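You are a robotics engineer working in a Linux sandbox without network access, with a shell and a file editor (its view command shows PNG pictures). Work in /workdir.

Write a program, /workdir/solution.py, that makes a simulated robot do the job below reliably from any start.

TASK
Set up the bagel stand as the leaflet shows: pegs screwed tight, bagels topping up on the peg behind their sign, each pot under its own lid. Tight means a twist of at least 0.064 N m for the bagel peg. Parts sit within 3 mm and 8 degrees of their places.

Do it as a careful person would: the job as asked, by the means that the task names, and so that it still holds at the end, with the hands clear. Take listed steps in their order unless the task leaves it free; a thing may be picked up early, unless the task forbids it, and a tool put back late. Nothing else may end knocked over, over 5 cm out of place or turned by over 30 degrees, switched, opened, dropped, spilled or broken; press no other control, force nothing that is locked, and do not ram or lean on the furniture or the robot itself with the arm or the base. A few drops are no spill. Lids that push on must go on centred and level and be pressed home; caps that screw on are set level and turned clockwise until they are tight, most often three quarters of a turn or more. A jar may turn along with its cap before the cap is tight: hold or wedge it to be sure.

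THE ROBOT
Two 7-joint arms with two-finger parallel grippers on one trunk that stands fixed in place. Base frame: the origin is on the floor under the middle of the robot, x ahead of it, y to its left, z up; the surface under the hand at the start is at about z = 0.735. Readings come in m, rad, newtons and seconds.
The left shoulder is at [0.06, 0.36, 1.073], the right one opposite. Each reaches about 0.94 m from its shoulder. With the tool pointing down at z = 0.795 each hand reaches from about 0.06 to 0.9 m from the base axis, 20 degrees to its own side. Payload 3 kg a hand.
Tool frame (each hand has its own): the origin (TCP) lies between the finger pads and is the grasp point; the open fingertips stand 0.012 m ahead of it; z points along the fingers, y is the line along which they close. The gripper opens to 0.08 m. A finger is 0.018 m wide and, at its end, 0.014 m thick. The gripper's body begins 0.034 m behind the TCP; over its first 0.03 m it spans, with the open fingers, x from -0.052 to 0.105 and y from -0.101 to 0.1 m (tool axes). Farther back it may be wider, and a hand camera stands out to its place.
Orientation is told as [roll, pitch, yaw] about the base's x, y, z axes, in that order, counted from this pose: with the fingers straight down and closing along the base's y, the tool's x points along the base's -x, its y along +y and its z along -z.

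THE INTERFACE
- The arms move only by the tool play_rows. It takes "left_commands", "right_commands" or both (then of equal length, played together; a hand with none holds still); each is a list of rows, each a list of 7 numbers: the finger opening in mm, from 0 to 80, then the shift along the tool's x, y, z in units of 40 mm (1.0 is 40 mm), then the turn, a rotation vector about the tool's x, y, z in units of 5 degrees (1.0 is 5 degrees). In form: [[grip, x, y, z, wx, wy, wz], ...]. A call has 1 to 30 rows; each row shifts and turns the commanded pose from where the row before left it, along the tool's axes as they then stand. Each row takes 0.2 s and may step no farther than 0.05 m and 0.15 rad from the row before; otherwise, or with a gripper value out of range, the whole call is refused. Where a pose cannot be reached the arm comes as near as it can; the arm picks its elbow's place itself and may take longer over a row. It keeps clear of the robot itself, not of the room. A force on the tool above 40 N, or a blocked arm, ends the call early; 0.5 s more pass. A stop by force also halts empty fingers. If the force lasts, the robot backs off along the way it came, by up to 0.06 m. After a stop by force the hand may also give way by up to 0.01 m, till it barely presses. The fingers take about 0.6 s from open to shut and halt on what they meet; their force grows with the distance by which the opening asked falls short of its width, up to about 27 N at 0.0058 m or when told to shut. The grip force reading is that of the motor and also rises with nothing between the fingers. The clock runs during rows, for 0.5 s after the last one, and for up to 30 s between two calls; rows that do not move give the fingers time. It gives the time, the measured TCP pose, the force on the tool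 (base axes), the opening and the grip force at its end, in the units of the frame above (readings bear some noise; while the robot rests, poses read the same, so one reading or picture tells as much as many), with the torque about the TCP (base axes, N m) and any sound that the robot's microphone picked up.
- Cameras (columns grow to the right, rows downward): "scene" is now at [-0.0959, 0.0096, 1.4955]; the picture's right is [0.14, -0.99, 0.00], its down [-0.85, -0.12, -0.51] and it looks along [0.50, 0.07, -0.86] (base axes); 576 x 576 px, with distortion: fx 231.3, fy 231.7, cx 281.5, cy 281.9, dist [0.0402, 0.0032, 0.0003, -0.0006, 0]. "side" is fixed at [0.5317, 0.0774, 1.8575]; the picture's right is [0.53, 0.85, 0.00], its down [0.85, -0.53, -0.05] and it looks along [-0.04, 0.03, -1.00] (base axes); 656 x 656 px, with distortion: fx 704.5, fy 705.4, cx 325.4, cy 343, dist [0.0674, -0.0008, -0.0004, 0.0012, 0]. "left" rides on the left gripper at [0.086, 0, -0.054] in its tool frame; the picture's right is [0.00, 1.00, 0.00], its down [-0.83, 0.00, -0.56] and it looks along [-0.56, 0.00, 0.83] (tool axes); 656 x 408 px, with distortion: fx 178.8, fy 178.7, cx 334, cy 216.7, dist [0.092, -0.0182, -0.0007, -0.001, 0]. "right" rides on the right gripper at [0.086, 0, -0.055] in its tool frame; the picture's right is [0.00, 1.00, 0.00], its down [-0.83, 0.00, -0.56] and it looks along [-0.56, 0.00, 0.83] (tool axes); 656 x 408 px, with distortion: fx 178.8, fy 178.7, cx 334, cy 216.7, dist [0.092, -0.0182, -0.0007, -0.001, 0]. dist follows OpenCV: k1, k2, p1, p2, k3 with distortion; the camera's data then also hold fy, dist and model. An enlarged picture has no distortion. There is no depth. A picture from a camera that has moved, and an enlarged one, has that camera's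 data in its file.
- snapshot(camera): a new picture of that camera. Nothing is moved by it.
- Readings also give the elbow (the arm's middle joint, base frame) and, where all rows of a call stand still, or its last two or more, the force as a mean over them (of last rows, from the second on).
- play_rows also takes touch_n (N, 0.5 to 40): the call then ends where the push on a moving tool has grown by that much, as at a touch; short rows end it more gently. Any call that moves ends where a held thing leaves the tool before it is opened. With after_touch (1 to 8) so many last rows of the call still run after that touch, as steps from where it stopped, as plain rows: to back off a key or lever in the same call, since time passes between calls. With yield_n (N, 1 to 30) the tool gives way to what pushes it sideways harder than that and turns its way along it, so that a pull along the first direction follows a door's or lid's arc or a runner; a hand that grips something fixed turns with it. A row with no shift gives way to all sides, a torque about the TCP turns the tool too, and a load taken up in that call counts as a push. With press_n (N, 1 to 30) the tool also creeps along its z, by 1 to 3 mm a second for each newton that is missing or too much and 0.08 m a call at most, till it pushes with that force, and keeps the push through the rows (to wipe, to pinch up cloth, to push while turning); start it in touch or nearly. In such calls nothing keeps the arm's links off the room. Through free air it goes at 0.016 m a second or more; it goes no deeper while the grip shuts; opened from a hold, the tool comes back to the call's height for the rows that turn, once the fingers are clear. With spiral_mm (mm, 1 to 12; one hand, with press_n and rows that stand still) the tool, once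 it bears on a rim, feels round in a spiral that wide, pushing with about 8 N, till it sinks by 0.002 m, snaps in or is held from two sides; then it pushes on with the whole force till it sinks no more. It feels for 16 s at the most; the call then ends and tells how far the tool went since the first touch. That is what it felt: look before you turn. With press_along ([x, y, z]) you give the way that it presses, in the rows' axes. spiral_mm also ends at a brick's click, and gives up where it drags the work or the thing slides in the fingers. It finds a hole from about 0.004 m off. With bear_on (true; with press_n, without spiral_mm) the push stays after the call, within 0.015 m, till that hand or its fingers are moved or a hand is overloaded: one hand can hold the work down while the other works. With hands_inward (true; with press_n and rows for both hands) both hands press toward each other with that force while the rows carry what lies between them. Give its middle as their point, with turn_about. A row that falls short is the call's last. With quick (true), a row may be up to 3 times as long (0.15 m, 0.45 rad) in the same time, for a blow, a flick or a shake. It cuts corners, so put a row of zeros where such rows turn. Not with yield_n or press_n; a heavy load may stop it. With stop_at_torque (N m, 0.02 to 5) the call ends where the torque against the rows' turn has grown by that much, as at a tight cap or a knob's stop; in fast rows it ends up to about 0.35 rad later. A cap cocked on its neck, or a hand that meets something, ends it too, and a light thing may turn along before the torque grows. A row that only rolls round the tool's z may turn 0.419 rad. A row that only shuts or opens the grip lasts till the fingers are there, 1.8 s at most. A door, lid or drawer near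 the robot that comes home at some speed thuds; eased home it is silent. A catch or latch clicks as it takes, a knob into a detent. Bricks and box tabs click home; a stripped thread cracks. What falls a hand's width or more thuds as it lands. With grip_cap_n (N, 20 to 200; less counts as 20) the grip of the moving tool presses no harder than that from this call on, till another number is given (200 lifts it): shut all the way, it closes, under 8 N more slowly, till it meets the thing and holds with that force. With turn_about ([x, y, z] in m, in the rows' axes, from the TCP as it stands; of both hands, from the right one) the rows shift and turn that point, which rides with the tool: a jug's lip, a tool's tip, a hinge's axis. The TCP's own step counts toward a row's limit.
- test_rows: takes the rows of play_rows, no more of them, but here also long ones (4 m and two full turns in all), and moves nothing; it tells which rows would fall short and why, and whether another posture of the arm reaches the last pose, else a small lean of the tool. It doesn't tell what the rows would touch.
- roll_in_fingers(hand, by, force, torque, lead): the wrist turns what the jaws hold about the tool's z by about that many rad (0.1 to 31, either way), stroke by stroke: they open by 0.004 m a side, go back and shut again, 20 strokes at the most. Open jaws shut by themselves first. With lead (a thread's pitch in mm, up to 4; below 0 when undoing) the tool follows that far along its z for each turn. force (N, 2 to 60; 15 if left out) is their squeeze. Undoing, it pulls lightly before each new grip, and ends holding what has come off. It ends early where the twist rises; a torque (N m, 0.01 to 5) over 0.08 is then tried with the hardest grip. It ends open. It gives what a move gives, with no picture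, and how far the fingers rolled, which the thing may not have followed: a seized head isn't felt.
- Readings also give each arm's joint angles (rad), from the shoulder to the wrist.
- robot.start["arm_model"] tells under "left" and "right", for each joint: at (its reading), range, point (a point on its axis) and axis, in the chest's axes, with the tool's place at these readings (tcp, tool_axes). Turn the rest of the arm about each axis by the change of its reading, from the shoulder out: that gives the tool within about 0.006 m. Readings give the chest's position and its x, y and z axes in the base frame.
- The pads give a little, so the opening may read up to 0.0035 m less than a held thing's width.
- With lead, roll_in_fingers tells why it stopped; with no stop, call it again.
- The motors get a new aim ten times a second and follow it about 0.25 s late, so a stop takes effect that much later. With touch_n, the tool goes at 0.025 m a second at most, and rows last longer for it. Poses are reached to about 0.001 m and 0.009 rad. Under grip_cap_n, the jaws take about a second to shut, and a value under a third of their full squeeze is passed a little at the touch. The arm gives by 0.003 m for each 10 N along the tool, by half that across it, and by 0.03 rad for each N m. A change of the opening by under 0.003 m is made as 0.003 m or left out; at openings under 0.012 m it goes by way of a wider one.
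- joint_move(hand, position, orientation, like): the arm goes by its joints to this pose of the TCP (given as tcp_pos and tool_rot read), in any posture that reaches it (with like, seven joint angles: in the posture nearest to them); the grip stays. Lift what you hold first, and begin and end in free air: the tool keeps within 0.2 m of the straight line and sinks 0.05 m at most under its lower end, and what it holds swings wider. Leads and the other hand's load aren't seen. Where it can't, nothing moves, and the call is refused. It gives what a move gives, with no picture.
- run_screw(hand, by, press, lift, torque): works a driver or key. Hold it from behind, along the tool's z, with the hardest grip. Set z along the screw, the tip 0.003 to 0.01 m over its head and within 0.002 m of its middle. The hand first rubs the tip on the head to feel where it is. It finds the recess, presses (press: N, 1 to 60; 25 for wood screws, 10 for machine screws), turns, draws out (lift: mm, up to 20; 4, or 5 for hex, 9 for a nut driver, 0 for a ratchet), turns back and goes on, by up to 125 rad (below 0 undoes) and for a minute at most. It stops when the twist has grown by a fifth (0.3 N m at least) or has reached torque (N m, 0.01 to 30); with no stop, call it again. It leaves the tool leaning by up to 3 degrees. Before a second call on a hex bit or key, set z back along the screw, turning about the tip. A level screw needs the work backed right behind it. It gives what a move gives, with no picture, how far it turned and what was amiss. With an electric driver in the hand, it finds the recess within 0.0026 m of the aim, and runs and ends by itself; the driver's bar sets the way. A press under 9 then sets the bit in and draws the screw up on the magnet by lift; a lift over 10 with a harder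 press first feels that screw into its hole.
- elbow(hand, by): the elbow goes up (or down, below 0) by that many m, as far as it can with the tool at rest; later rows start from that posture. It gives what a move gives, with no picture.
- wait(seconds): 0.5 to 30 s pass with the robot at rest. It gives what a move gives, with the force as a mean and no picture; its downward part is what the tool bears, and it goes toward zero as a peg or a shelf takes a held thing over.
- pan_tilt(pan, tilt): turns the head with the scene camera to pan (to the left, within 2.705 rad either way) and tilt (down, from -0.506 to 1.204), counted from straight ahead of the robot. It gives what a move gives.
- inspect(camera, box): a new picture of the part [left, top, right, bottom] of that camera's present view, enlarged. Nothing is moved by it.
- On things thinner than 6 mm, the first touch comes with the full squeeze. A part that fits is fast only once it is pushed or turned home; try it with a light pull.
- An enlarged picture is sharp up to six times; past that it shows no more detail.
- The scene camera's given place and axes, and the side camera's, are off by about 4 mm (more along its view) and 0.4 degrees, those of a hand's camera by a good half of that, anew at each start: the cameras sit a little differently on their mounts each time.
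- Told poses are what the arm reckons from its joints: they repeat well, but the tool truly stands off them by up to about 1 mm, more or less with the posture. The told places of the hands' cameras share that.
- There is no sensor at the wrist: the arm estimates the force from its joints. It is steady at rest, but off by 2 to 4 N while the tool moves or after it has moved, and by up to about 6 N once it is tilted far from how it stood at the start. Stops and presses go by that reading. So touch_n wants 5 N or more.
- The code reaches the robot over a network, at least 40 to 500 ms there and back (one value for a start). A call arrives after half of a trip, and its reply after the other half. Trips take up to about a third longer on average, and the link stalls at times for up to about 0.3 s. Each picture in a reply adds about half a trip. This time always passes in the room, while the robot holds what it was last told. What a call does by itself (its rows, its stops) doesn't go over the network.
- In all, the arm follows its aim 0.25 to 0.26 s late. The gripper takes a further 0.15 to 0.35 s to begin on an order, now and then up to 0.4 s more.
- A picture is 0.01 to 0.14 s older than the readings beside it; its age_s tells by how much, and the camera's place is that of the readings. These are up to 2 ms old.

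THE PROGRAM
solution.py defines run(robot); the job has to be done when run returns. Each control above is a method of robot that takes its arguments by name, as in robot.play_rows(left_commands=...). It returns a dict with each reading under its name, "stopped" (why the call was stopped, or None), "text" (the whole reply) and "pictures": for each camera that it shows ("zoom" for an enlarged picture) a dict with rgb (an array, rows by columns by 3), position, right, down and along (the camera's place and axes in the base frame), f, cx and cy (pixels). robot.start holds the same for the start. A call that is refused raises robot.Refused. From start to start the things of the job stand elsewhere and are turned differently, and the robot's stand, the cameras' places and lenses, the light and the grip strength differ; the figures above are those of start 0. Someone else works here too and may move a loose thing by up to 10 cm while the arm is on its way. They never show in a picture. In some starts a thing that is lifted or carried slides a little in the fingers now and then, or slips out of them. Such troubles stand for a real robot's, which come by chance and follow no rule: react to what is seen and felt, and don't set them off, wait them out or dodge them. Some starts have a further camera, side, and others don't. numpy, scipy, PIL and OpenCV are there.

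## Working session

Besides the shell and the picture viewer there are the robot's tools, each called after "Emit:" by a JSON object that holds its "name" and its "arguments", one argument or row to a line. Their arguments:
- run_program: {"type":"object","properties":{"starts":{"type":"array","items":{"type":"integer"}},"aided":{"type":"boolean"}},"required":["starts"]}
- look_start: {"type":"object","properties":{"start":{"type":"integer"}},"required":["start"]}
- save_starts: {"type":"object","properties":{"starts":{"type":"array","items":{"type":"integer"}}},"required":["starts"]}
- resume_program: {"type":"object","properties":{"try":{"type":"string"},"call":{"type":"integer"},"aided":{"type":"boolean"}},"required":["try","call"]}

Start 0 reads:
time: 0.0
left_tcp_pos: [0.6428, 0.2076, 1.0303]
left_tool_rot: [0.0, 0.0, 0.0]
left_force: [0.0, 0.0, 0.0]
left_torque: [0.0, 0.0, 0.0]
left_gripper_width: 0.0799
left_gripper_force: 0.0
left_joint angles: [0.176, 0.201, 0.084, 1.916, -0.019, 1.025, 0.269]
left_elbow: [0.1999, 0.3281, 1.3661]
right_tcp_pos: [0.5264, -0.2388, 1.0015]
right_tool_rot: [0.0, 0.0, 0.002]
right_force: [0.0, 0.0, 0.0]
right_torque: [0.0, 0.0, 0.0]
right_gripper_width: 0.0799
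right_gripper_force: 0.1
right_joint angles: [0.159, -0.106, 0.094, 2.386, 0.014, 0.862, 0.243]
right_elbow: [0.1057, -0.3449, 1.396]
chest position: [-0.0, -0.0001, 1.0731]
chest axes: [[1.0, 0.0004, 0.0], [-0.0004, 1.0, 0.0], [0.0, 0.0, 1.0]]
head pan, tilt: [0.141, 1.038]
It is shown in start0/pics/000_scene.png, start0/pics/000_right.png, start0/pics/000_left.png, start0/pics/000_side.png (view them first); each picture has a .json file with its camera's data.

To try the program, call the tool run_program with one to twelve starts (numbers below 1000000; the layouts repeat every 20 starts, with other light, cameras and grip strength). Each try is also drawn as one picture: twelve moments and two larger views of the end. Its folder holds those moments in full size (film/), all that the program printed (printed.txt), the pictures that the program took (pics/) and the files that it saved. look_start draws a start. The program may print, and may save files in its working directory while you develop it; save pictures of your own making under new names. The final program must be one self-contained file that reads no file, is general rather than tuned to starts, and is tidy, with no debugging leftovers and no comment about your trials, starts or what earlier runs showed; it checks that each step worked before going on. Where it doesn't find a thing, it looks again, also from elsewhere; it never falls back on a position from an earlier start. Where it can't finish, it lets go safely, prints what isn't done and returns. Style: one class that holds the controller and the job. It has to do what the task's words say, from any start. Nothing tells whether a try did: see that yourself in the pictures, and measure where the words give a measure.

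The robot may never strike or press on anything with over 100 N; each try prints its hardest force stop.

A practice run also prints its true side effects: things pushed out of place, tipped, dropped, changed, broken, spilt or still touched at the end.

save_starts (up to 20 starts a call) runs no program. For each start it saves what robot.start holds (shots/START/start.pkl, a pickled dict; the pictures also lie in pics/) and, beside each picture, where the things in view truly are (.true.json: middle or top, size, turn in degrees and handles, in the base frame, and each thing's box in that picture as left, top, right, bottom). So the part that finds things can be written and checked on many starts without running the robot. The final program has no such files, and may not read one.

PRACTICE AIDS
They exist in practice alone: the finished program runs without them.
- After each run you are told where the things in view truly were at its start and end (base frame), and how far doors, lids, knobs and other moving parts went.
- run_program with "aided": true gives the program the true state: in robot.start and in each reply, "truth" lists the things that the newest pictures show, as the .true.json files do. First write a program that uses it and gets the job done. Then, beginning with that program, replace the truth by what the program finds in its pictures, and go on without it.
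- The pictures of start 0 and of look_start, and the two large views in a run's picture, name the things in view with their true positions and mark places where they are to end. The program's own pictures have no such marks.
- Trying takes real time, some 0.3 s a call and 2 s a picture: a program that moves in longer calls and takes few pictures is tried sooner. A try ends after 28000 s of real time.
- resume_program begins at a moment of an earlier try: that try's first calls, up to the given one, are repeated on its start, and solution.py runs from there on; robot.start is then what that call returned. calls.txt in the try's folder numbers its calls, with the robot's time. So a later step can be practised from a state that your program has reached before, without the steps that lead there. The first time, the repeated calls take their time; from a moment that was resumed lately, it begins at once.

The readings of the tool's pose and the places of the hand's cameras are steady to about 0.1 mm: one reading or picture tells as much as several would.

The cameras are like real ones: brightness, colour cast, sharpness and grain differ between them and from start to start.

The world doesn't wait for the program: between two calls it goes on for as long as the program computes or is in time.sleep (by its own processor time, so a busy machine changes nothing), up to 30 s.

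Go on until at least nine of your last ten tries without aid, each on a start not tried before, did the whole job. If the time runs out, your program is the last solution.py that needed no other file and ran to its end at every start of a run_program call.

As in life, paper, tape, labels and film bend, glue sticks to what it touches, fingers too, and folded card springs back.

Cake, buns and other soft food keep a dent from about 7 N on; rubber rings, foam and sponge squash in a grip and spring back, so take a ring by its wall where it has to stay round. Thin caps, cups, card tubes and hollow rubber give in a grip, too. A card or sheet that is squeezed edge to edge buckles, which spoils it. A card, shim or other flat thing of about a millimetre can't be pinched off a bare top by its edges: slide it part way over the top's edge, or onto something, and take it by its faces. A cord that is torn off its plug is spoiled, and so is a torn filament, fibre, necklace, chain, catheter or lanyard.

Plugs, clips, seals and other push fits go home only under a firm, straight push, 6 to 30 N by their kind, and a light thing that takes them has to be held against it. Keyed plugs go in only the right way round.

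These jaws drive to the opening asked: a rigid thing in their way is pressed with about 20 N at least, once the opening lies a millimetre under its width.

```bash
cd /workdir; ls -laR . | head -50; cat start0/pics/*.json; nproc; free -g; python3 -c "import cv2, scipy, numpy; print(cv2.__version__, scipy.__version__, numpy.__version__)"; pip list 2>/dev/null
```

```text
.:
total 16
drwxr-xr-x  4 agent agent 4096 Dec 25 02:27 .
drwxr-xr-x 22 root  root  4096 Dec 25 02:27 ..
drwxr-xr-x  2 agent agent 4096 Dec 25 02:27 pics
drwxr-xr-x  3 agent agent 4096 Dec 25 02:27 start0

./pics:
total 8
drwxr-xr-x 2 agent agent 4096 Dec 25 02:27 .
drwxr-xr-x 4 agent agent 4096 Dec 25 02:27 ..

./start0:
total 12
drwxr-xr-x 3 agent agent 4096 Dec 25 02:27 .
drwxr-xr-x 4 agent agent 4096 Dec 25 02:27 ..
drwxr-xr-x 2 agent agent 4096 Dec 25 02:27 pics

./start0/pics:
total 1852
drwxr-xr-x 2 agent agent   4096 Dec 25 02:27 .
drwxr-xr-x 3 agent agent   4096 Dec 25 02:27 ..
-rw-r--r-- 1 agent agent    270 Jan  1  1970 000_left.json
-rw-r--r-- 1 agent agent 401506 Jan  1  1970 000_left.png
-rw-r--r-- 1 agent agent    274 Jan  1  1970 000_right.json
-rw-r--r-- 1 agent agent 417485 Jan  1  1970 000_right.png
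-rw-r--r-- 1 agent agent    273 Jan  1  1970 000_scene.json
-rw-r--r-- 1 agent agent 427918 Jan  1  1970 000_scene.png
-rw-r--r-- 1 agent agent    275 Jan  1  1970 000_side.json
-rw-r--r-- 1 agent agent 616551 Jan  1  1970 000_side.png
{"position": [0.5572, 0.2074, 1.0849], "right": [-0.0009, 1.0, -0.0005], "down": [0.8263, 0.001, 0.5633], "along": [0.5632, 0.0, -0.8263], "f": 178.8, "cx": 334.0, "cy": 216.7, "fy": 178.7, "dist": [0.092, -0.0182, -0.0007, -0.001, 0], "model": "radial", "age_s": 0.074}{"position": [0.4407, -0.2392, 1.0562], "right": [-0.0013, 1.0, -0.0005], "down": [0.8262, 0.0014, 0.5634], "along": [0.5634, 0.0004, -0.8262], "f": 178.8, "cx": 334.0, "cy": 216.7, "fy": 178.7, "dist": [0.092, -0.0182, -0.0007, -0.001, 0], "model": "radial", "age_s": 0.07}{"position": [-0.0959, 0.0096, 1.4955], "right": [0.141, -0.99, 0.0], "down": [-0.8527, -0.1214, -0.5081], "along": [0.503, 0.0716, -0.8613], "f": 231.3, "cx": 281.5, "cy": 281.9, "fy": 231.7, "dist": [0.0402, 0.0032, 0.0003, -0.0006, 0], "model": "radial", "age_s": 0.079}{"position": [0.5317, 0.0774, 1.8575], "right": [0.5329, 0.8462, 0.0], "down": [0.8452, -0.5322, -0.0488], "along": [-0.0413, 0.026, -0.9988], "f": 704.5, "cx": 325.4, "cy": 343.0, "fy": 705.4, "dist": [0.0674, -0.0008, -0.0004, 0.0012, 0], "model": "radial", "age_s": 0.099}2
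               total        used        free      shared  buff/cache   available
Mem:               3           0           3           0           0           3
Swap:              0           0           0
4.12.0 1.16.1 2.3.5
```

View /workdir/start0/pics/000_scene.png

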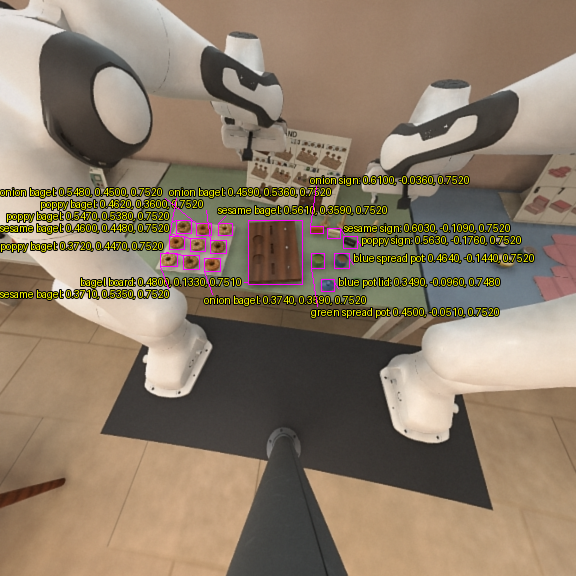

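View /workdir/start0/pics/000_side.png

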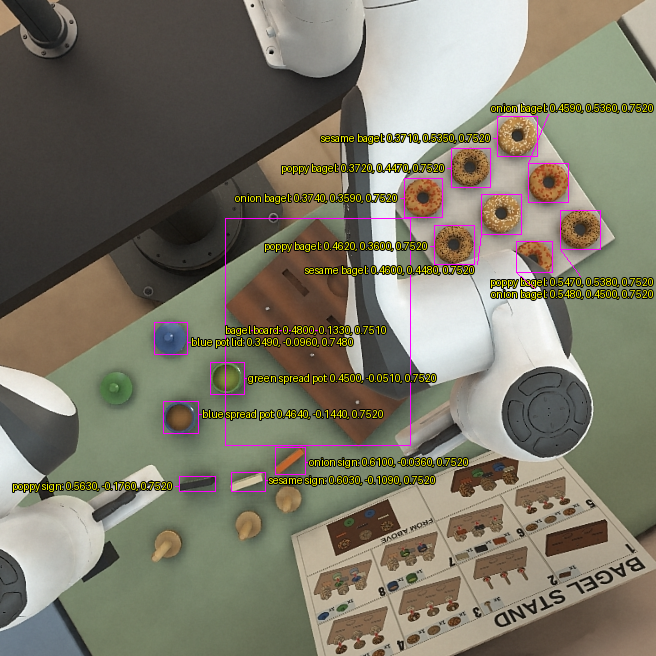

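View /workdir/start0/pics/000_left.png

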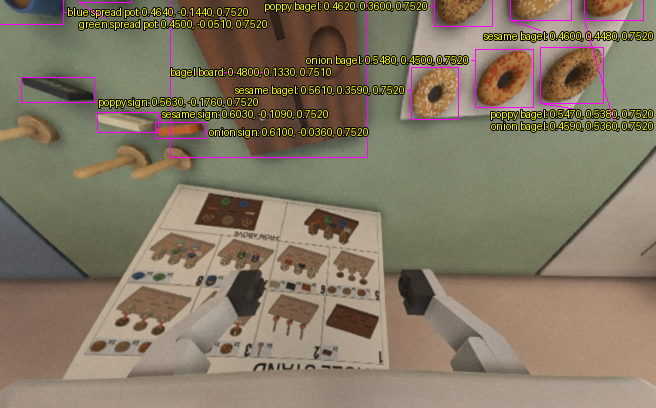

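View /workdir/start0/pics/000_right.png

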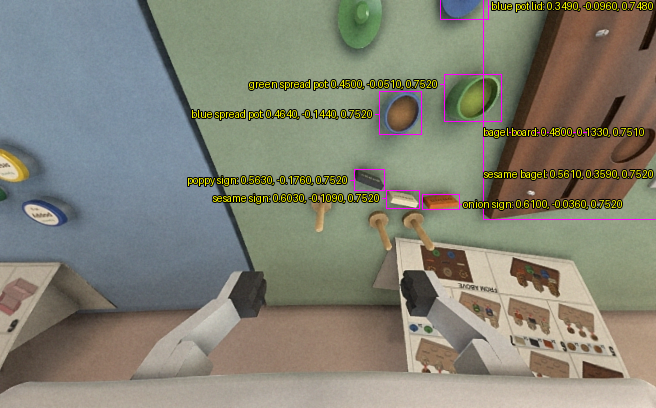

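Emit:
{"name": "save_starts", "arguments": {
  "starts": [0,1,2,3,4,5,6,7,8,9,10,11,12,13,14,15,16,17,18,19]
}}

```text
shots/0: start.pkl, pics/000_scene.true.json, pics/000_right.true.json, pics/000_left.true.json, pics/000_side.true.json
shots/1: start.pkl, pics/000_scene.true.json, pics/000_right.true.json, pics/000_left.true.json, pics/000_side.true.json
shots/2: start.pkl, pics/000_scene.true.json, pics/000_right.true.json, pics/000_left.true.json, pics/000_side.true.json
shots/3: start.pkl, pics/000_scene.true.json, pics/000_right.true.json, pics/000_left.true.json, pics/000_side.true.json
shots/4: start.pkl, pics/000_scene.true.json, pics/000_right.true.json, pics/000_left.true.json, pics/000_side.true.json
shots/5: start.pkl, pics/000_scene.true.json, pics/000_right.true.json, pics/000_left.true.json, pics/000_side.true.json
shots/6: start.pkl, pics/000_scene.true.json, pics/000_right.true.json, pics/000_left.true.json, pics/000_side.true.json
shots/7: start.pkl, pics/000_scene.true.json, pics/000_right.true.json, pics/000_left.true.json, pics/000_side.true.json
shots/8: start.pkl, pics/000_scene.true.json, pics/000_right.true.json, pics/000_left.true.json, pics/000_side.true.json
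shots/9: start.pkl, pics/000_scene.true.json, pics/000_right.true.json, pics/000_left.true.json, pics/000_side.true.json
shots/10: start.pkl, pics/000_scene.true.json, pics/000_right.true.json, pics/000_left.true.json, pics/000_side.true.json
shots/11: start.pkl, pics/000_scene.true.json, pics/000_right.true.json, pics/000_left.true.json, pics/000_side.true.json
shots/12: start.pkl, pics/000_scene.true.json, pics/000_right.true.json, pics/000_left.true.json, pics/000_side.true.json
shots/13: start.pkl, pics/000_scene.true.json, pics/000_right.true.json, pics/000_left.true.json, pics/000_side.true.json
shots/14: start.pkl, pics/000_scene.true.json, pics/000_right.true.json, pics/000_left.true.json, pics/000_side.true.json
shots/15: start.pkl, pics/000_scene.true.json, pics/000_right.true.json, pics/000_left.true.json, pics/000_side.true.json
shots/16: start.pkl, pics/000_scene.true.json, pics/000_right.true.json, pics/000_left.true.json, pics/000_side.true.json
shots/17: start.pkl, pics/000_scene.true.json, pics/000_right.true.json, pics/000_left.true.json, pics/000_side.true.json
shots/18: start.pkl, pics/000_scene.true.json, pics/000_right.true.json, pics/000_left.true.json, pics/000_side.true.json
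shots/19: start.pkl, pics/000_scene.true.json, pics/000_right.true.json, pics/000_left.true.json, pics/000_side.true.json
```

```bash
cd /workdir; ls -la shots/0 shots/0/pics; cat shots/0/pics/000_side.true.json; python3 -c "
import pickle
s=pickle.load(open('shots/0/start.pkl','rb'))
for k,v in s.items():
    if k=='pictures':
        for c,p in v.items(): print(c,{a:(b if a!='rgb' else b.shape) for a,b in p.items()})
    else: print(k,':',v)
"
```

```text
shots/0:
total 3820
drwxr-xr-x  3 agent agent    4096 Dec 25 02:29 .
drwxr-xr-x 22 agent agent    4096 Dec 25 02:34 ..
drwxr-xr-x  2 agent agent    4096 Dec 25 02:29 pics
-rw-r--r--  1 agent agent 3897758 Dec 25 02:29 start.pkl

shots/0/pics:
total 1856
drwxr-xr-x 2 agent agent   4096 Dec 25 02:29 .
drwxr-xr-x 3 agent agent   4096 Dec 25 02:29 ..
-rw-r--r-- 1 agent agent    270 Jan  1  1970 000_left.json
-rw-r--r-- 1 agent agent 398751 Jan  1  1970 000_left.png
-rw-r--r-- 1 agent agent   2635 Jan  1  1970 000_left.true.json
-rw-r--r-- 1 agent agent    274 Jan  1  1970 000_right.json
-rw-r--r-- 1 agent agent 427764 Jan  1  1970 000_right.png
-rw-r--r-- 1 agent agent   2532 Jan  1  1970 000_right.true.json
-rw-r--r-- 1 agent agent    273 Jan  1  1970 000_scene.json
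-rw-r--r-- 1 agent agent 417520 Jan  1  1970 000_scene.png
-rw-r--r-- 1 agent agent   2767 Jan  1  1970 000_scene.true.json
-rw-r--r-- 1 agent agent    275 Jan  1  1970 000_side.json
-rw-r--r-- 1 agent agent 608254 Jan  1  1970 000_side.png
-rw-r--r-- 1 agent agent   2738 Jan  1  1970 000_side.true.json
{"time_s": 0.0, "things": [{"name": "bagel board", "centre": [0.48, 0.133, 0.751], "size": [0.3, 0.2, 0.033], "yaw": -168.0, "tilt": 0, "foot_top_z": [0.735, 0.768], "box": [225, 218, 410, 445]}, {"name": "sesame bagel", "centre": [0.46, 0.448, 0.752], "size": [0.06, 0.06, 0.02], "yaw": -89.0, "tilt": 0, "foot_top_z": [0.742, 0.762], "box": [481, 194, 521, 234]}, {"name": "sesame bagel", "centre": [0.371, 0.535, 0.752], "size": [0.06, 0.06, 0.02], "yaw": -19.0, "tilt": 0, "foot_top_z": [0.742, 0.762], "box": [497, 116, 537, 156]}, {"name": "sesame bagel", "centre": [0.561, 0.359, 0.752], "size": [0.06, 0.06, 0.02], "yaw": -133.0, "tilt": 0, "foot_top_z": [0.742, 0.762]}, {"name": "sesame sign", "centre": [0.603, -0.109, 0.752], "size": [0.05, 0.01, 0.034], "yaw": -103.0, "tilt": 0, "foot_top_z": [0.735, 0.769], "box": [231, 472, 265, 491]}, {"name": "poppy bagel", "centre": [0.547, 0.538, 0.752], "size": [0.06, 0.06, 0.02], "yaw": -64.0, "tilt": 0, "foot_top_z": [0.742, 0.762], "box": [560, 210, 600, 249]}, {"name": "poppy bagel", "centre": [0.372, 0.447, 0.752], "size": [0.06, 0.06, 0.02], "yaw": 6.0, "tilt": 0, "foot_top_z": [0.742, 0.762], "box": [451, 148, 490, 187]}, {"name": "poppy bagel", "centre": [0.462, 0.36, 0.752], "size": [0.06, 0.06, 0.02], "yaw": 76.0, "tilt": 0, "foot_top_z": [0.742, 0.762], "box": [434, 225, 474, 264]}, {"name": "poppy sign", "centre": [0.563, -0.176, 0.752], "size": [0.05, 0.01, 0.034], "yaw": -112.0, "tilt": 0, "foot_top_z": [0.735, 0.769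], "box": [179, 476, 215, 491]}, {"name": "onion bagel", "centre": [0.374, 0.359, 0.752], "size": [0.06, 0.06, 0.02], "yaw": -39.0, "tilt": 0, "foot_top_z": [0.742, 0.762], "box": [404, 178, 442, 217]}, {"name": "onion bagel", "centre": [0.459, 0.536, 0.752], "size": [0.06, 0.06, 0.02], "yaw": 31.0, "tilt": 0, "foot_top_z": [0.742, 0.762], "box": [528, 163, 568, 202]}, {"name": "onion bagel", "centre": [0.548, 0.45, 0.752], "size": [0.06, 0.06, 0.02], "yaw": 101.0, "tilt": 0, "foot_top_z": [0.742, 0.762], "box": [516, 241, 552, 272]}, {"name": "onion sign", "centre": [0.61, -0.036, 0.752], "size": [0.05, 0.01, 0.034], "yaw": -84.0, "tilt": 0, "foot_top_z": [0.735, 0.769], "box": [275, 447, 305, 474]}, {"name": "blue spread pot", "centre": [0.464, -0.144, 0.752], "size": [0.048, 0.048, 0.034], "yaw": -98.0, "tilt": 0, "foot_top_z": [0.735, 0.769], "box": [163, 401, 198, 433]}, {"name": "blue pot lid", "centre": [0.349, -0.096, 0.748], "size": [0.05, 0.05, 0.027], "yaw": -95.0, "tilt": 0, "foot_top_z": [0.735, 0.762], "box": [154, 322, 187, 354]}, {"name": "green spread pot", "centre": [0.45, -0.051, 0.752], "size": [0.048, 0.048, 0.034], "yaw": -71.0, "tilt": 0, "foot_top_z": [0.735, 0.769], "box": [210, 362, 244, 394]}]}stopped : None
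text : time: 0.0
left_tcp_pos: [0.6428, 0.2076, 1.0303]
left_tool_rot: [0.0, 0.0, 0.0]
left_force: [0.0, 0.0, 0.0]
left_torque: [0.0, 0.0, 0.0]
left_gripper_width: 0.0799
left_gripper_force: 0.0
left_joint angles: [0.176, 0.201, 0.084, 1.916, -0.019, 1.025, 0.269]
left_elbow: [0.1999, 0.3281, 1.3661]
right_tcp_pos: [0.5264, -0.2388, 1.0015]
right_tool_rot: [0.0, 0.0, 0.002]
right_force: [0.0, 0.0, 0.0]
right_torque: [0.0, 0.0, 0.0]
right_gripper_width: 0.0799
right_gripper_force: 0.1
right_joint angles: [0.159, -0.106, 0.094, 2.386, 0.014, 0.862, 0.243]
right_elbow: [0.1057, -0.3449, 1.396]
chest position: [-0.0, -0.0001, 1.0731]
chest axes: [[1.0, 0.0004, 0.0], [-0.0004, 1.0, 0.0], [0.0, 0.0, 1.0]]
head pan, tilt: [0.141, 1.038]
time : 0.0
left_tcp_pos : [0.6428, 0.2076, 1.0303]
left_tool_rot : [0.0, 0.0, 0.0]
left_force : [0.0, 0.0, 0.0]
left_torque : [0.0, 0.0, 0.0]
left_gripper_width : 0.0799
left_gripper_force : 0.0
left_joint angles : [0.176, 0.201, 0.084, 1.916, -0.019, 1.025, 0.269]
left_elbow : [0.1999, 0.3281, 1.3661]
right_tcp_pos : [0.5264, -0.2388, 1.0015]
right_tool_rot : [0.0, 0.0, 0.002]
right_force : [0.0, 0.0, 0.0]
right_torque : [0.0, 0.0, 0.0]
right_gripper_width : 0.0799
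right_gripper_force : 0.1
right_joint angles : [0.159, -0.106, 0.094, 2.386, 0.014, 0.862, 0.243]
right_elbow : [0.1057, -0.3449, 1.396]
chest position : [-0.0, -0.0001, 1.0731]
chest axes : [[1.0, 0.0004, 0.0], [-0.0004, 1.0, 0.0], [0.0, 0.0, 1.0]]
head pan, tilt : [0.141, 1.038]
scene {'position': array([-0.0959,  0.0096,  1.4955]), 'right': array([ 0.141, -0.99 ,  0.   ]), 'down': array([-0.8527, -0.1214, -0.5081]), 'along': array([ 0.503 ,  0.0716, -0.8613]), 'f': 231.3, 'cx': 281.5, 'cy': 281.9, 'fy': 231.7, 'dist': array([ 0.0402,  0.0032,  0.0003, -0.0006,  0.    ]), 'model': 'radial', 'age_s': 0.079, 'rgb': (576, 576, 3)}
right {'position': array([ 0.4407, -0.2392,  1.0562]), 'right': array([-1.3e-03,  1.0e+00, -5.0e-04]), 'down': array([0.8262, 0.0014, 0.5634]), 'along': array([ 5.634e-01,  4.000e-04, -8.262e-01]), 'f': 178.8, 'cx': 334.0, 'cy': 216.7, 'fy': 178.7, 'dist': array([ 0.092 , -0.0182, -0.0007, -0.001 ,  0.    ]), 'model': 'radial', 'age_s': 0.07, 'rgb': (408, 656, 3)}
left {'position': array([0.5572, 0.2074, 1.0849]), 'right': array([-9.e-04,  1.e+00, -5.e-04]), 'down': array([0.8263, 0.001 , 0.5633]), 'along': array([ 0.5632,  0.    , -0.8263]), 'f': 178.8, 'cx': 334.0, 'cy': 216.7, 'fy': 178.7, 'dist': array([ 0.092 , -0.0182, -0.0007, -0.001 ,  0.    ]), 'model': 'radial', 'age_s': 0.074, 'rgb': (408, 656, 3)}
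side {'position': array([0.5317, 0.0774, 1.8575]), 'right': array([0.5329, 0.8462, 0.    ]), 'down': array([ 0.8452, -0.5322, -0.0488]), 'along': array([-0.0413,  0.026 , -0.9988]), 'f': 704.5, 'cx': 325.4, 'cy': 343.0, 'fy': 705.4, 'dist': array([ 0.0674, -0.0008, -0.0004,  0.0012,  0.    ]), 'model': 'radial', 'age_s': 0.099, 'rgb': (656, 656, 3)}
arm_model : {'left': {'at': [0.1768, 0.20089, 0.08395, 1.91707, -0.01972, 1.02468, 0.2693], 'range': [[-2.86234, 2.86234], [-1.72788, 1.72788], [-2.86234, 2.86234], [0.10472, 3.03687], [-2.86234, 2.86234], [-0.57596, 3.12414], [-3.64774, 2.07694]], 'point': [[0.06, 0.36, 0.0], [0.06, 0.36, 0.0], [0.1221, 0.3489, 0.3096], [0.2002, 0.3279, 0.2932], [0.5582, 0.2308, 0.1642], [0.5582, 0.2308, 0.1642], [0.643, 0.2074, 0.0572]], 'axis': [[0.0, 0.0, -1.0], [0.1759, 0.9844, 0.0], [-0.1964, 0.0351, -0.9799], [0.2561, 0.9665, -0.0167], [-0.8236, 0.2273, 0.5196], [0.2661, 0.964, 0.0001], [0.0002, -0.0002, 1.0]], 'slides': [False, False, False, False, False, False, False], 'tcp': [0.643, 0.2074, -0.0428], 'tool_axes': [[-1.0, -0.0001, 0.0002], [-0.0001, 1.0, 0.0002], [-0.0002, 0.0002, -1.0]]}, 'right': {'at': [0.15813, -0.10664, 0.09495, 2.38569, 0.01326, 0.86202, 0.24312], 'range': [[-2.86234, 2.86234], [-1.72788, 1.72788], [-2.86234, 2.86234], [0.10472, 3.03687], [-2.86234, 2.86234], [-0.57596, 3.12414], [-3.64774, 2.07694]], 'point': [[0.06, -0.36, 0.0], [0.06, -0.36, 0.0], [0.0268, -0.3653, 0.3142], [0.1062, -0.3447, 0.3229], [0.441, -0.2603, 0.1356], [0.441, -0.2603, 0.1356], [0.5263, -0.239, 0.0286]], 'axis': [[0.0, 0.0, 1.0], [-0.1575, 0.9875, 0.0], [-0.1051, -0.0168, 0.9943], [-0.2499, 0.9682, -0.0101], [0.7367, 0.1834, -0.6509], [-0.2415, 0.9704, 0.0], [0.0, 0.0, -1.0]], 'slides': [False, False, False, False, False, False, False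], 'tcp': [0.5263, -0.239, -0.0714], 'tool_axes': [[-1.0, -0.0007, 0.0], [-0.0007, 1.0, 0.0], [0.0, 0.0, -1.0]]}}
```

```bash
cd /workdir; cat > /tmp/m.py <<'E'
import pickle, json, glob, numpy as np, cv2
for i in range(20):
    s=pickle.load(open(f'shots/{i}/start.pkl','rb'))
    th={}
    for f in glob.glob(f'shots/{i}/pics/*.true.json'):
        for t in json.load(open(f))['things']:
            th[(t['name'],tuple(t['centre']))]=t
    print('==',i,list(s['pictures']),s['left_tcp_pos'],s['right_tcp_pos'],s['chest position'],s['head pan, tilt'])
    for k in sorted(th):
        t=th[k]
        if ' bagel' in t['name']: continue
        print('   ',t['name'],t['centre'],t['size'],t['yaw'],t['foot_top_z'], {k:v for k,v in t.items() if k not in('name','centre','size','yaw','foot_top_z','box','tilt')})
    b=[t for t in th.values() if ' bagel' in t['name']]
    print('    bagels',len(b),sorted(set(t['name'] for t in b)),np.mean([t['centre'] for t in b],0).round(3),set(tuple(t['size']) for t in b), set(t['tilt'] for t in b))
E
python3 /tmp/m.py
```

```text
== 0 ['scene', 'right', 'left', 'side'] [0.6428, 0.2076, 1.0303] [0.5264, -0.2388, 1.0015] [-0.0, -0.0001, 1.0731] [0.141, 1.038]
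    bagel board [0.48, 0.133, 0.751] [0.3, 0.2, 0.033] -168.0 [0.735, 0.768] {}
    blue pot lid [0.349, -0.096, 0.748] [0.05, 0.05, 0.027] -95.0 [0.735, 0.762] {}
    blue spread pot [0.464, -0.144, 0.752] [0.048, 0.048, 0.034] -98.0 [0.735, 0.769] {}
    green spread pot [0.45, -0.051, 0.752] [0.048, 0.048, 0.034] -71.0 [0.735, 0.769] {}
    onion sign [0.61, -0.036, 0.752] [0.05, 0.01, 0.034] -84.0 [0.735, 0.769] {}
    poppy sign [0.563, -0.176, 0.752] [0.05, 0.01, 0.034] -112.0 [0.735, 0.769] {}
    sesame sign [0.603, -0.109, 0.752] [0.05, 0.01, 0.034] -103.0 [0.735, 0.769] {}
    bagels 9 ['onion bagel', 'poppy bagel', 'sesame bagel'] [0.462 0.448 0.752] {(0.06, 0.06, 0.02)} {0}
== 1 ['scene', 'right', 'left', 'side'] [0.5066, 0.238, 0.9926] [0.6463, -0.2132, 1.0449] [-0.0001, 0.0001, 1.0731] [0.274, 0.845]
    bagel board [0.622, 0.217, 0.751] [0.3, 0.2, 0.033] -78.0 [0.735, 0.768] {}
    blue pot lid [0.486, -0.045, 0.748] [0.05, 0.05, 0.027] -90.0 [0.735, 0.762] {}
    blue spread pot [0.608, -0.153, 0.752] [0.048, 0.048, 0.034] -78.0 [0.735, 0.769] {}
    green spread pot [0.623, -0.038, 0.752] [0.048, 0.048, 0.034] -109.0 [0.735, 0.769] {}
    onion sign [0.814, 0.038, 0.752] [0.05, 0.01, 0.034] -127.0 [0.735, 0.769] {}
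    poppy sign [0.689, -0.197, 0.752] [0.05, 0.01, 0.034] -178.0 [0.735, 0.769] {}
    sesame sign [0.67, -0.118, 0.752] [0.05, 0.01, 0.034] -113.0 [0.735, 0.769] {}
    bagels 9 ['onion bagel', 'poppy bagel', 'sesame bagel'] [0.621 0.565 0.752] {(0.06, 0.06, 0.02)} {0}
== 2 ['scene', 'right', 'left', 'side'] [0.6205, 0.2015, 1.0767] [0.5101, -0.2058, 0.9895] [0.0001, 0.0001, 1.0728] [0.26, 0.887]
    bagel board [0.516, 0.158, 0.751] [0.3, 0.2, 0.033] 95.0 [0.735, 0.768] {}
    blue pot lid [0.407, -0.052, 0.748] [0.05, 0.05, 0.027] -96.0 [0.735, 0.762] {}
    blue spread pot [0.533, -0.2, 0.752] [0.048, 0.048, 0.034] -74.0 [0.735, 0.769] {}
    green spread pot [0.506, -0.052, 0.752] [0.048, 0.048, 0.034] -13.0 [0.735, 0.769] {}
    onion sign [0.609, -0.047, 0.752] [0.05, 0.01, 0.034] -79.0 [0.735, 0.769] {}
    poppy sign [0.666, -0.109, 0.752] [0.05, 0.01, 0.034] -123.0 [0.735, 0.769] {}
    sesame sign [0.63, -0.185, 0.752] [0.05, 0.01, 0.034] -60.0 [0.735, 0.769] {}
    bagels 9 ['onion bagel', 'poppy bagel', 'sesame bagel'] [0.537 0.509 0.752] {(0.06, 0.06, 0.02)} {0}
== 3 ['scene', 'right', 'left', 'side'] [0.4567, 0.3135, 0.9818] [0.6545, -0.1414, 0.9813] [-0.0001, -0.0, 1.073] [0.281, 0.759]
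    bagel board [0.632, 0.279, 0.751] [0.3, 0.2, 0.033] -12.0 [0.735, 0.768] {}
    blue pot lid [0.5, 0.071, 0.748] [0.05, 0.05, 0.027] -86.0 [0.735, 0.762] {}
    blue spread pot [0.62, -0.067, 0.752] [0.048, 0.048, 0.034] -85.0 [0.735, 0.769] {}
    green spread pot [0.624, 0.012, 0.752] [0.048, 0.048, 0.034] -87.0 [0.735, 0.769] {}
    onion sign [0.57, 0.072, 0.752] [0.05, 0.01, 0.034] -70.0 [0.735, 0.769] {}
    poppy sign [0.67, -0.176, 0.752] [0.05, 0.01, 0.034] -72.0 [0.735, 0.769] {}
    sesame sign [0.74, 0.002, 0.752] [0.05, 0.01, 0.034] -82.0 [0.735, 0.769] {}
    bagels 9 ['onion bagel', 'poppy bagel', 'sesame bagel'] [0.666 0.598 0.752] {(0.06, 0.06, 0.02)} {0}
== 4 ['scene', 'right', 'left', 'side'] [0.6202, 0.1584, 1.0721] [0.5469, -0.2934, 1.0118] [0.0, 0.0002, 1.073] [0.188, 0.864]
    bagel board [0.581, 0.111, 0.751] [0.3, 0.2, 0.033] -98.0 [0.735, 0.768] {}
    blue pot lid [0.453, -0.106, 0.748] [0.05, 0.05, 0.027] -80.0 [0.735, 0.762] {}
    blue spread pot [0.586, -0.218, 0.752] [0.048, 0.048, 0.034] -77.0 [0.735, 0.769] {}
    green spread pot [0.544, -0.142, 0.752] [0.048, 0.048, 0.034] -98.0 [0.735, 0.769] {}
    onion sign [0.654, -0.126, 0.752] [0.05, 0.01, 0.034] -100.0 [0.735, 0.769] {}
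    poppy sign [0.555, -0.296, 0.752] [0.05, 0.01, 0.034] -64.0 [0.735, 0.769] {}
    sesame sign [0.696, -0.109, 0.752] [0.05, 0.01, 0.034] -66.0 [0.735, 0.769] {}
    bagels 9 ['onion bagel', 'poppy bagel', 'sesame bagel'] [0.585 0.461 0.752] {(0.06, 0.06, 0.02)} {0}
== 5 ['scene', 'right', 'left', 'side'] [0.5924, 0.2565, 1.012] [0.5362, -0.2317, 1.0792] [-0.0001, -0.0001, 1.0727] [0.374, 0.878]
    bagel board [0.562, 0.227, 0.751] [0.3, 0.2, 0.033] -19.0 [0.735, 0.768] {}
    blue pot lid [0.394, 0.03, 0.748] [0.05, 0.05, 0.027] -89.0 [0.735, 0.762] {}
    blue spread pot [0.538, -0.068, 0.752] [0.048, 0.048, 0.034] -84.0 [0.735, 0.769] {}
    green spread pot [0.519, 0.022, 0.752] [0.048, 0.048, 0.034] -108.0 [0.735, 0.769] {}
    onion sign [0.594, 0.032, 0.752] [0.05, 0.01, 0.034] -115.0 [0.735, 0.769] {}
    poppy sign [0.709, -0.064, 0.752] [0.05, 0.01, 0.034] -91.0 [0.735, 0.769] {}
    sesame sign [0.593, -0.039, 0.752] [0.05, 0.01, 0.034] -84.0 [0.735, 0.769] {}
    bagels 9 ['onion bagel', 'poppy bagel', 'sesame bagel'] [0.586 0.595 0.752] {(0.06, 0.06, 0.02)} {0}
== 6 ['scene', 'right', 'left', 'side'] [0.5272, 0.3533, 1.0377] [0.5218, -0.1432, 1.0229] [0.0003, -0.0002, 1.073] [0.236, 0.873]
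    bagel board [0.646, 0.253, 0.751] [0.3, 0.2, 0.033] -92.0 [0.735, 0.768] {}
    blue pot lid [0.488, 0.126, 0.748] [0.05, 0.05, 0.027] 84.0 [0.735, 0.762] {}
    blue spread pot [0.611, -0.102, 0.752] [0.048, 0.048, 0.034] -114.0 [0.735, 0.769] {}
    green spread pot [0.618, -0.012, 0.752] [0.048, 0.048, 0.034] -98.0 [0.735, 0.769] {}
    onion sign [0.733, 0.049, 0.752] [0.05, 0.01, 0.034] -68.0 [0.735, 0.769] {}
    poppy sign [0.705, -0.126, 0.752] [0.05, 0.01, 0.034] -117.0 [0.735, 0.769] {}
    sesame sign [0.791, -0.028, 0.752] [0.05, 0.01, 0.034] -115.0 [0.735, 0.769] {}
    bagels 9 ['onion bagel', 'poppy bagel', 'sesame bagel'] [0.626 0.566 0.752] {(0.06, 0.06, 0.02)} {0}
== 7 ['scene', 'right', 'left', 'side'] [0.5522, 0.203, 0.9814] [0.5791, -0.331, 1.0555] [-0.0001, 0.0001, 1.0729] [0.276, 0.916]
    bagel board [0.505, 0.17, 0.751] [0.3, 0.2, 0.033] 69.0 [0.735, 0.768] {}
    blue pot lid [0.379, -0.067, 0.748] [0.05, 0.05, 0.027] -63.0 [0.735, 0.762] {}
    blue spread pot [0.449, -0.204, 0.752] [0.048, 0.048, 0.034] -85.0 [0.735, 0.769] {}
    green spread pot [0.46, -0.052, 0.752] [0.048, 0.048, 0.034] -88.0 [0.735, 0.769] {}
    onion sign [0.595, -0.061, 0.752] [0.05, 0.01, 0.034] 160.0 [0.735, 0.769] {}
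    poppy sign [0.601, -0.108, 0.752] [0.05, 0.01, 0.034] 31.0 [0.735, 0.769] {}
    sesame sign [0.513, -0.146, 0.752] [0.05, 0.01, 0.034] 65.0 [0.735, 0.769] {}
    bagels 9 ['onion bagel', 'poppy bagel', 'sesame bagel'] [0.46  0.517 0.752] {(0.06, 0.06, 0.02)} {0}
== 8 ['scene', 'right', 'left', 'side'] [0.6084, 0.1176, 1.0746] [0.5558, -0.3216, 1.0534] [-0.0001, 0.0001, 1.073] [0.246, 0.974]
    bagel board [0.431, 0.135, 0.751] [0.3, 0.2, 0.033] -108.0 [0.735, 0.768] {}
    blue pot lid [0.308, -0.122, 0.748] [0.05, 0.05, 0.027] -92.0 [0.735, 0.762] {}
    blue spread pot [0.411, -0.2, 0.752] [0.048, 0.048, 0.034] -85.0 [0.735, 0.769] {}
    green spread pot [0.392, -0.104, 0.752] [0.048, 0.048, 0.034] -85.0 [0.735, 0.769] {}
    onion sign [0.5, -0.091, 0.752] [0.05, 0.01, 0.034] 35.0 [0.735, 0.769] {}
    poppy sign [0.602, -0.193, 0.752] [0.05, 0.01, 0.034] -13.0 [0.735, 0.769] {}
    sesame sign [0.474, -0.229, 0.752] [0.05, 0.01, 0.034] -93.0 [0.735, 0.769] {}
    bagels 9 ['onion bagel', 'poppy bagel', 'sesame bagel'] [0.451 0.464 0.752] {(0.06, 0.06, 0.02)} {0}
== 9 ['scene', 'right', 'left', 'side'] [0.589, 0.3075, 1.0693] [0.5048, -0.1822, 1.0086] [0.0, 0.0, 1.0731] [0.36, 0.972]
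    bagel board [0.442, 0.248, 0.751] [0.3, 0.2, 0.033] 169.0 [0.735, 0.768] {}
    blue pot lid [0.411, -0.015, 0.748] [0.05, 0.05, 0.027] -69.0 [0.735, 0.762] {}
    blue spread pot [0.401, -0.139, 0.752] [0.048, 0.048, 0.034] -76.0 [0.735, 0.769] {}
    green spread pot [0.505, 0.066, 0.752] [0.048, 0.048, 0.034] 28.0 [0.735, 0.769] {}
    onion sign [0.469, -0.016, 0.752] [0.05, 0.01, 0.034] -102.0 [0.735, 0.769] {}
    poppy sign [0.413, -0.209, 0.752] [0.05, 0.01, 0.034] -144.0 [0.735, 0.769] {}
    sesame sign [0.495, -0.07, 0.752] [0.05, 0.01, 0.034] 5.0 [0.735, 0.769] {}
    bagels 9 ['onion bagel', 'poppy bagel', 'sesame bagel'] [0.425 0.541 0.752] {(0.06, 0.06, 0.02)} {0}
== 10 ['scene', 'right', 'left', 'side'] [0.6358, 0.2288, 1.0674] [0.5912, -0.3526, 1.0578] [0.0002, 0.0001, 1.0731] [0.18, 0.81]
    bagel board [0.664, 0.143, 0.751] [0.3, 0.2, 0.033] 173.0 [0.735, 0.768] {}
    blue pot lid [0.564, -0.063, 0.748] [0.05, 0.05, 0.027] 50.0 [0.735, 0.762] {}
    blue spread pot [0.601, -0.22, 0.752] [0.048, 0.048, 0.034] -83.0 [0.735, 0.769] {}
    green spread pot [0.667, -0.031, 0.752] [0.048, 0.048, 0.034] -112.0 [0.735, 0.769] {}
    onion sign [0.699, -0.1, 0.752] [0.05, 0.01, 0.034] 35.0 [0.735, 0.769] {}
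    poppy sign [0.818, -0.16, 0.752] [0.05, 0.01, 0.034] -116.0 [0.735, 0.769] {}
    sesame sign [0.745, -0.185, 0.752] [0.05, 0.01, 0.034] 144.0 [0.735, 0.769] {}
    bagels 9 ['onion bagel', 'poppy bagel', 'sesame bagel'] [0.671 0.469 0.752] {(0.06, 0.06, 0.02)} {0}
== 11 ['scene', 'right', 'left', 'side'] [0.5078, 0.3178, 1.0772] [0.5463, -0.1371, 1.0385] [0.0, -0.0, 1.0731] [0.281, 0.817]
    bagel board [0.699, 0.239, 0.751] [0.3, 0.2, 0.033] 81.0 [0.735, 0.768] {}
    blue pot lid [0.61, 0.0, 0.748] [0.05, 0.05, 0.027] 64.0 [0.735, 0.762] {}
    blue spread pot [0.593, -0.085, 0.752] [0.048, 0.048, 0.034] -76.0 [0.735, 0.769] {}
    green spread pot [0.519, 0.13, 0.752] [0.048, 0.048, 0.034] 75.0 [0.735, 0.769] {}
    onion sign [0.704, 0.027, 0.752] [0.05, 0.01, 0.034] -105.0 [0.735, 0.769] {}
    poppy sign [0.687, -0.145, 0.752] [0.05, 0.01, 0.034] -110.0 [0.735, 0.769] {}
    sesame sign [0.692, -0.053, 0.752] [0.05, 0.01, 0.034] -65.0 [0.735, 0.769] {}
    bagels 9 ['onion bagel', 'poppy bagel', 'sesame bagel'] [0.626 0.594 0.752] {(0.06, 0.06, 0.02)} {0}
== 12 ['scene', 'right', 'left', 'side'] [0.5909, 0.2384, 1.0276] [0.6159, -0.2798, 1.0674] [-0.0, 0.0, 1.073] [0.22, 0.801]
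    bagel board [0.575, 0.225, 0.751] [0.3, 0.2, 0.033] -177.0 [0.735, 0.768] {}
    blue pot lid [0.462, -0.087, 0.748] [0.05, 0.05, 0.027] -88.0 [0.735, 0.762] {}
    blue spread pot [0.516, -0.161, 0.752] [0.048, 0.048, 0.034] -70.0 [0.735, 0.769] {}
    green spread pot [0.49, -0.012, 0.752] [0.048, 0.048, 0.034] -92.0 [0.735, 0.769] {}
    onion sign [0.554, 0.027, 0.752] [0.05, 0.01, 0.034] -131.0 [0.735, 0.769] {}
    poppy sign [0.459, -0.249, 0.752] [0.05, 0.01, 0.034] -80.0 [0.735, 0.769] {}
    sesame sign [0.551, -0.085, 0.752] [0.05, 0.01, 0.034] -91.0 [0.735, 0.769] {}
    bagels 9 ['onion bagel', 'poppy bagel', 'sesame bagel'] [0.533 0.517 0.752] {(0.06, 0.06, 0.02)} {0}
== 13 ['scene', 'right', 'left', 'side'] [0.4884, 0.2158, 0.9847] [0.5026, -0.1476, 1.0379] [0.0, -0.0, 1.0729] [0.291, 0.857]
    bagel board [0.599, 0.226, 0.751] [0.3, 0.2, 0.033] 170.0 [0.735, 0.768] {}
    blue pot lid [0.46, 0.036, 0.748] [0.05, 0.05, 0.027] -66.0 [0.735, 0.762] {}
    blue spread pot [0.544, -0.051, 0.752] [0.048, 0.048, 0.034] -97.0 [0.735, 0.769] {}
    green spread pot [0.58, 0.027, 0.752] [0.048, 0.048, 0.034] -81.0 [0.735, 0.769] {}
    onion sign [0.632, 0.024, 0.752] [0.05, 0.01, 0.034] -96.0 [0.735, 0.769] {}
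    poppy sign [0.704, -0.175, 0.752] [0.05, 0.01, 0.034] -135.0 [0.735, 0.769] {}
    sesame sign [0.732, 0.045, 0.752] [0.05, 0.01, 0.034] -81.0 [0.735, 0.769] {}
    bagels 9 ['onion bagel', 'poppy bagel', 'sesame bagel'] [0.612 0.532 0.752] {(0.06, 0.06, 0.02)} {0}
== 14 ['scene', 'right', 'left', 'side'] [0.5879, 0.2667, 1.0541] [0.5338, -0.2838, 1.0472] [0.0002, 0.0001, 1.0729] [0.312, 0.963]
    bagel board [0.476, 0.163, 0.751] [0.3, 0.2, 0.033] 169.0 [0.735, 0.768] {}
    blue pot lid [0.313, -0.028, 0.748] [0.05, 0.05, 0.027] 16.0 [0.735, 0.762] {}
    blue spread pot [0.428, -0.123, 0.752] [0.048, 0.048, 0.034] -108.0 [0.735, 0.769] {}
    green spread pot [0.415, -0.034, 0.752] [0.048, 0.048, 0.034] -97.0 [0.735, 0.769] {}
    onion sign [0.413, 0.013, 0.752] [0.05, 0.01, 0.034] -1.0 [0.735, 0.769] {}
    poppy sign [0.506, -0.19, 0.752] [0.05, 0.01, 0.034] -86.0 [0.735, 0.769] {}
    sesame sign [0.512, -0.07, 0.752] [0.05, 0.01, 0.034] -85.0 [0.735, 0.769] {}
    bagels 9 ['onion bagel', 'poppy bagel', 'sesame bagel'] [0.476 0.497 0.752] {(0.06, 0.06, 0.02)} {0}
== 15 ['scene', 'right', 'left', 'side'] [0.6609, 0.2232, 1.0524] [0.5324, -0.2977, 1.0336] [0.0002, 0.0, 1.0729] [0.23, 0.89]
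    bagel board [0.554, 0.146, 0.751] [0.3, 0.2, 0.033] -153.0 [0.735, 0.768] {}
    blue pot lid [0.413, -0.056, 0.748] [0.05, 0.05, 0.027] -9.0 [0.735, 0.762] {}
    blue spread pot [0.523, -0.161, 0.752] [0.048, 0.048, 0.034] -90.0 [0.735, 0.769] {}
    green spread pot [0.523, -0.078, 0.752] [0.048, 0.048, 0.034] -136.0 [0.735, 0.769] {}
    onion sign [0.581, -0.053, 0.752] [0.05, 0.01, 0.034] 83.0 [0.735, 0.769] {}
    poppy sign [0.572, -0.258, 0.752] [0.05, 0.01, 0.034] -73.0 [0.735, 0.769] {}
    sesame sign [0.593, -0.147, 0.752] [0.05, 0.01, 0.034] -76.0 [0.735, 0.769] {}
    bagels 9 ['onion bagel', 'poppy bagel', 'sesame bagel'] [0.575 0.51  0.752] {(0.06, 0.06, 0.02)} {0}
== 16 ['scene', 'right', 'left', 'side'] [0.5287, 0.2571, 1.0596] [0.479, -0.2456, 0.9791] [0.0002, 0.0, 1.0731] [0.265, 0.855]
    bagel board [0.604, 0.208, 0.751] [0.3, 0.2, 0.033] -67.0 [0.735, 0.768] {}
    blue pot lid [0.479, -0.02, 0.748] [0.05, 0.05, 0.027] -85.0 [0.735, 0.762] {}
    blue spread pot [0.569, -0.101, 0.752] [0.048, 0.048, 0.034] -126.0 [0.735, 0.769] {}
    green spread pot [0.564, -0.016, 0.752] [0.048, 0.048, 0.034] -108.0 [0.735, 0.769] {}
    onion sign [0.633, -0.034, 0.752] [0.05, 0.01, 0.034] -104.0 [0.735, 0.769] {}
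    poppy sign [0.599, -0.194, 0.752] [0.05, 0.01, 0.034] -78.0 [0.735, 0.769] {}
    sesame sign [0.691, -0.098, 0.752] [0.05, 0.01, 0.034] -111.0 [0.735, 0.769] {}
    bagels 9 ['onion bagel', 'poppy bagel', 'sesame bagel'] [0.643 0.565 0.752] {(0.06, 0.06, 0.02)} {0}
== 17 ['scene', 'right', 'left', 'side'] [0.5453, 0.3388, 1.0087] [0.5353, -0.2243, 1.0237] [-0.0002, 0.0001, 1.0731] [0.312, 0.794]
    bagel board [0.558, 0.276, 0.751] [0.3, 0.2, 0.033] 6.0 [0.735, 0.768] {}
    blue pot lid [0.489, -0.04, 0.748] [0.05, 0.05, 0.027] -109.0 [0.735, 0.762] {}
    blue spread pot [0.512, -0.128, 0.752] [0.048, 0.048, 0.034] -90.0 [0.735, 0.769] {}
    green spread pot [0.519, 0.065, 0.752] [0.048, 0.048, 0.034] -120.0 [0.735, 0.769] {}
    onion sign [0.583, -0.06, 0.752] [0.05, 0.01, 0.034] -97.0 [0.735, 0.769] {}
    poppy sign [0.668, -0.165, 0.752] [0.05, 0.01, 0.034] 39.0 [0.735, 0.769] {}
    sesame sign [0.699, 0.011, 0.752] [0.05, 0.01, 0.034] 65.0 [0.735, 0.769] {}
    bagels 9 ['onion bagel', 'poppy bagel', 'sesame bagel'] [0.557 0.571 0.752] {(0.06, 0.06, 0.02)} {0}
== 18 ['scene', 'right', 'left', 'side'] [0.5774, 0.1825, 1.0384] [0.5369, -0.2963, 1.0518] [-0.0, -0.0001, 1.0731] [0.166, 0.878]
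    bagel board [0.602, 0.105, 0.751] [0.3, 0.2, 0.033] -10.0 [0.735, 0.768] {}
    blue pot lid [0.495, -0.103, 0.748] [0.05, 0.05, 0.027] 26.0 [0.735, 0.762] {}
    blue spread pot [0.554, -0.193, 0.752] [0.048, 0.048, 0.034] -88.0 [0.735, 0.769] {}
    green spread pot [0.576, -0.077, 0.752] [0.048, 0.048, 0.034] -111.0 [0.735, 0.769] {}
    onion sign [0.633, -0.12, 0.752] [0.05, 0.01, 0.034] -87.0 [0.735, 0.769] {}
    poppy sign [0.606, -0.292, 0.752] [0.05, 0.01, 0.034] 170.0 [0.735, 0.769] {}
    sesame sign [0.611, -0.209, 0.752] [0.05, 0.01, 0.034] -111.0 [0.735, 0.769] {}
    bagels 9 ['onion bagel', 'poppy bagel', 'sesame bagel'] [0.551 0.428 0.752] {(0.06, 0.06, 0.02)} {0}
== 19 ['scene', 'right', 'left', 'side'] [0.4842, 0.2724, 1.0635] [0.5033, -0.2066, 0.9915] [-0.0, -0.0001, 1.0729] [0.48, 0.852]
    bagel board [0.434, 0.237, 0.751] [0.3, 0.2, 0.033] 157.0 [0.735, 0.768] {}
    blue pot lid [0.328, 0.018, 0.748] [0.05, 0.05, 0.027] -81.0 [0.735, 0.762] {}
    blue spread pot [0.398, -0.046, 0.752] [0.048, 0.048, 0.034] -88.0 [0.735, 0.769] {}
    green spread pot [0.413, 0.025, 0.752] [0.048, 0.048, 0.034] -83.0 [0.735, 0.769] {}
    onion sign [0.475, 0.019, 0.752] [0.05, 0.01, 0.034] -101.0 [0.735, 0.769] {}
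    poppy sign [0.404, -0.159, 0.752] [0.05, 0.01, 0.034] -24.0 [0.735, 0.769] {}
    sesame sign [0.581, -0.028, 0.752] [0.05, 0.01, 0.034] -67.0 [0.735, 0.769] {}
    bagels 9 ['onion bagel', 'poppy bagel', 'sesame bagel'] [0.402 0.601 0.752] {(0.06, 0.06, 0.02)} {0}
```

```bash
cd /workdir; mkdir -p v; cat > /tmp/m2.py <<'E'
import pickle, json, glob, numpy as np, cv2
for part in range(3):
    ims=[]
    for i in range(part*8,min(20,part*8+8)):
        s=pickle.load(open(f'shots/{i}/start.pkl','rb'))
        p=s['pictures']
        im=p['side']['rgb'] if 'side' in p else p['scene']['rgb']
        im=cv2.resize(im,(500,500),interpolation=cv2.INTER_AREA).copy()
        cv2.putText(im,str(i),(5,30),0,1,(255,0,0),2)
        ims.append(im)
    while len(ims)<8: ims.append(ims[0]*0)
    cv2.imwrite(f'v/side{part}.png',np.vstack([np.hstack(ims[:4]),np.hstack(ims[4:])])[...,::-1])
E
python3 /tmp/m2.py
```

```text
(no output)
```

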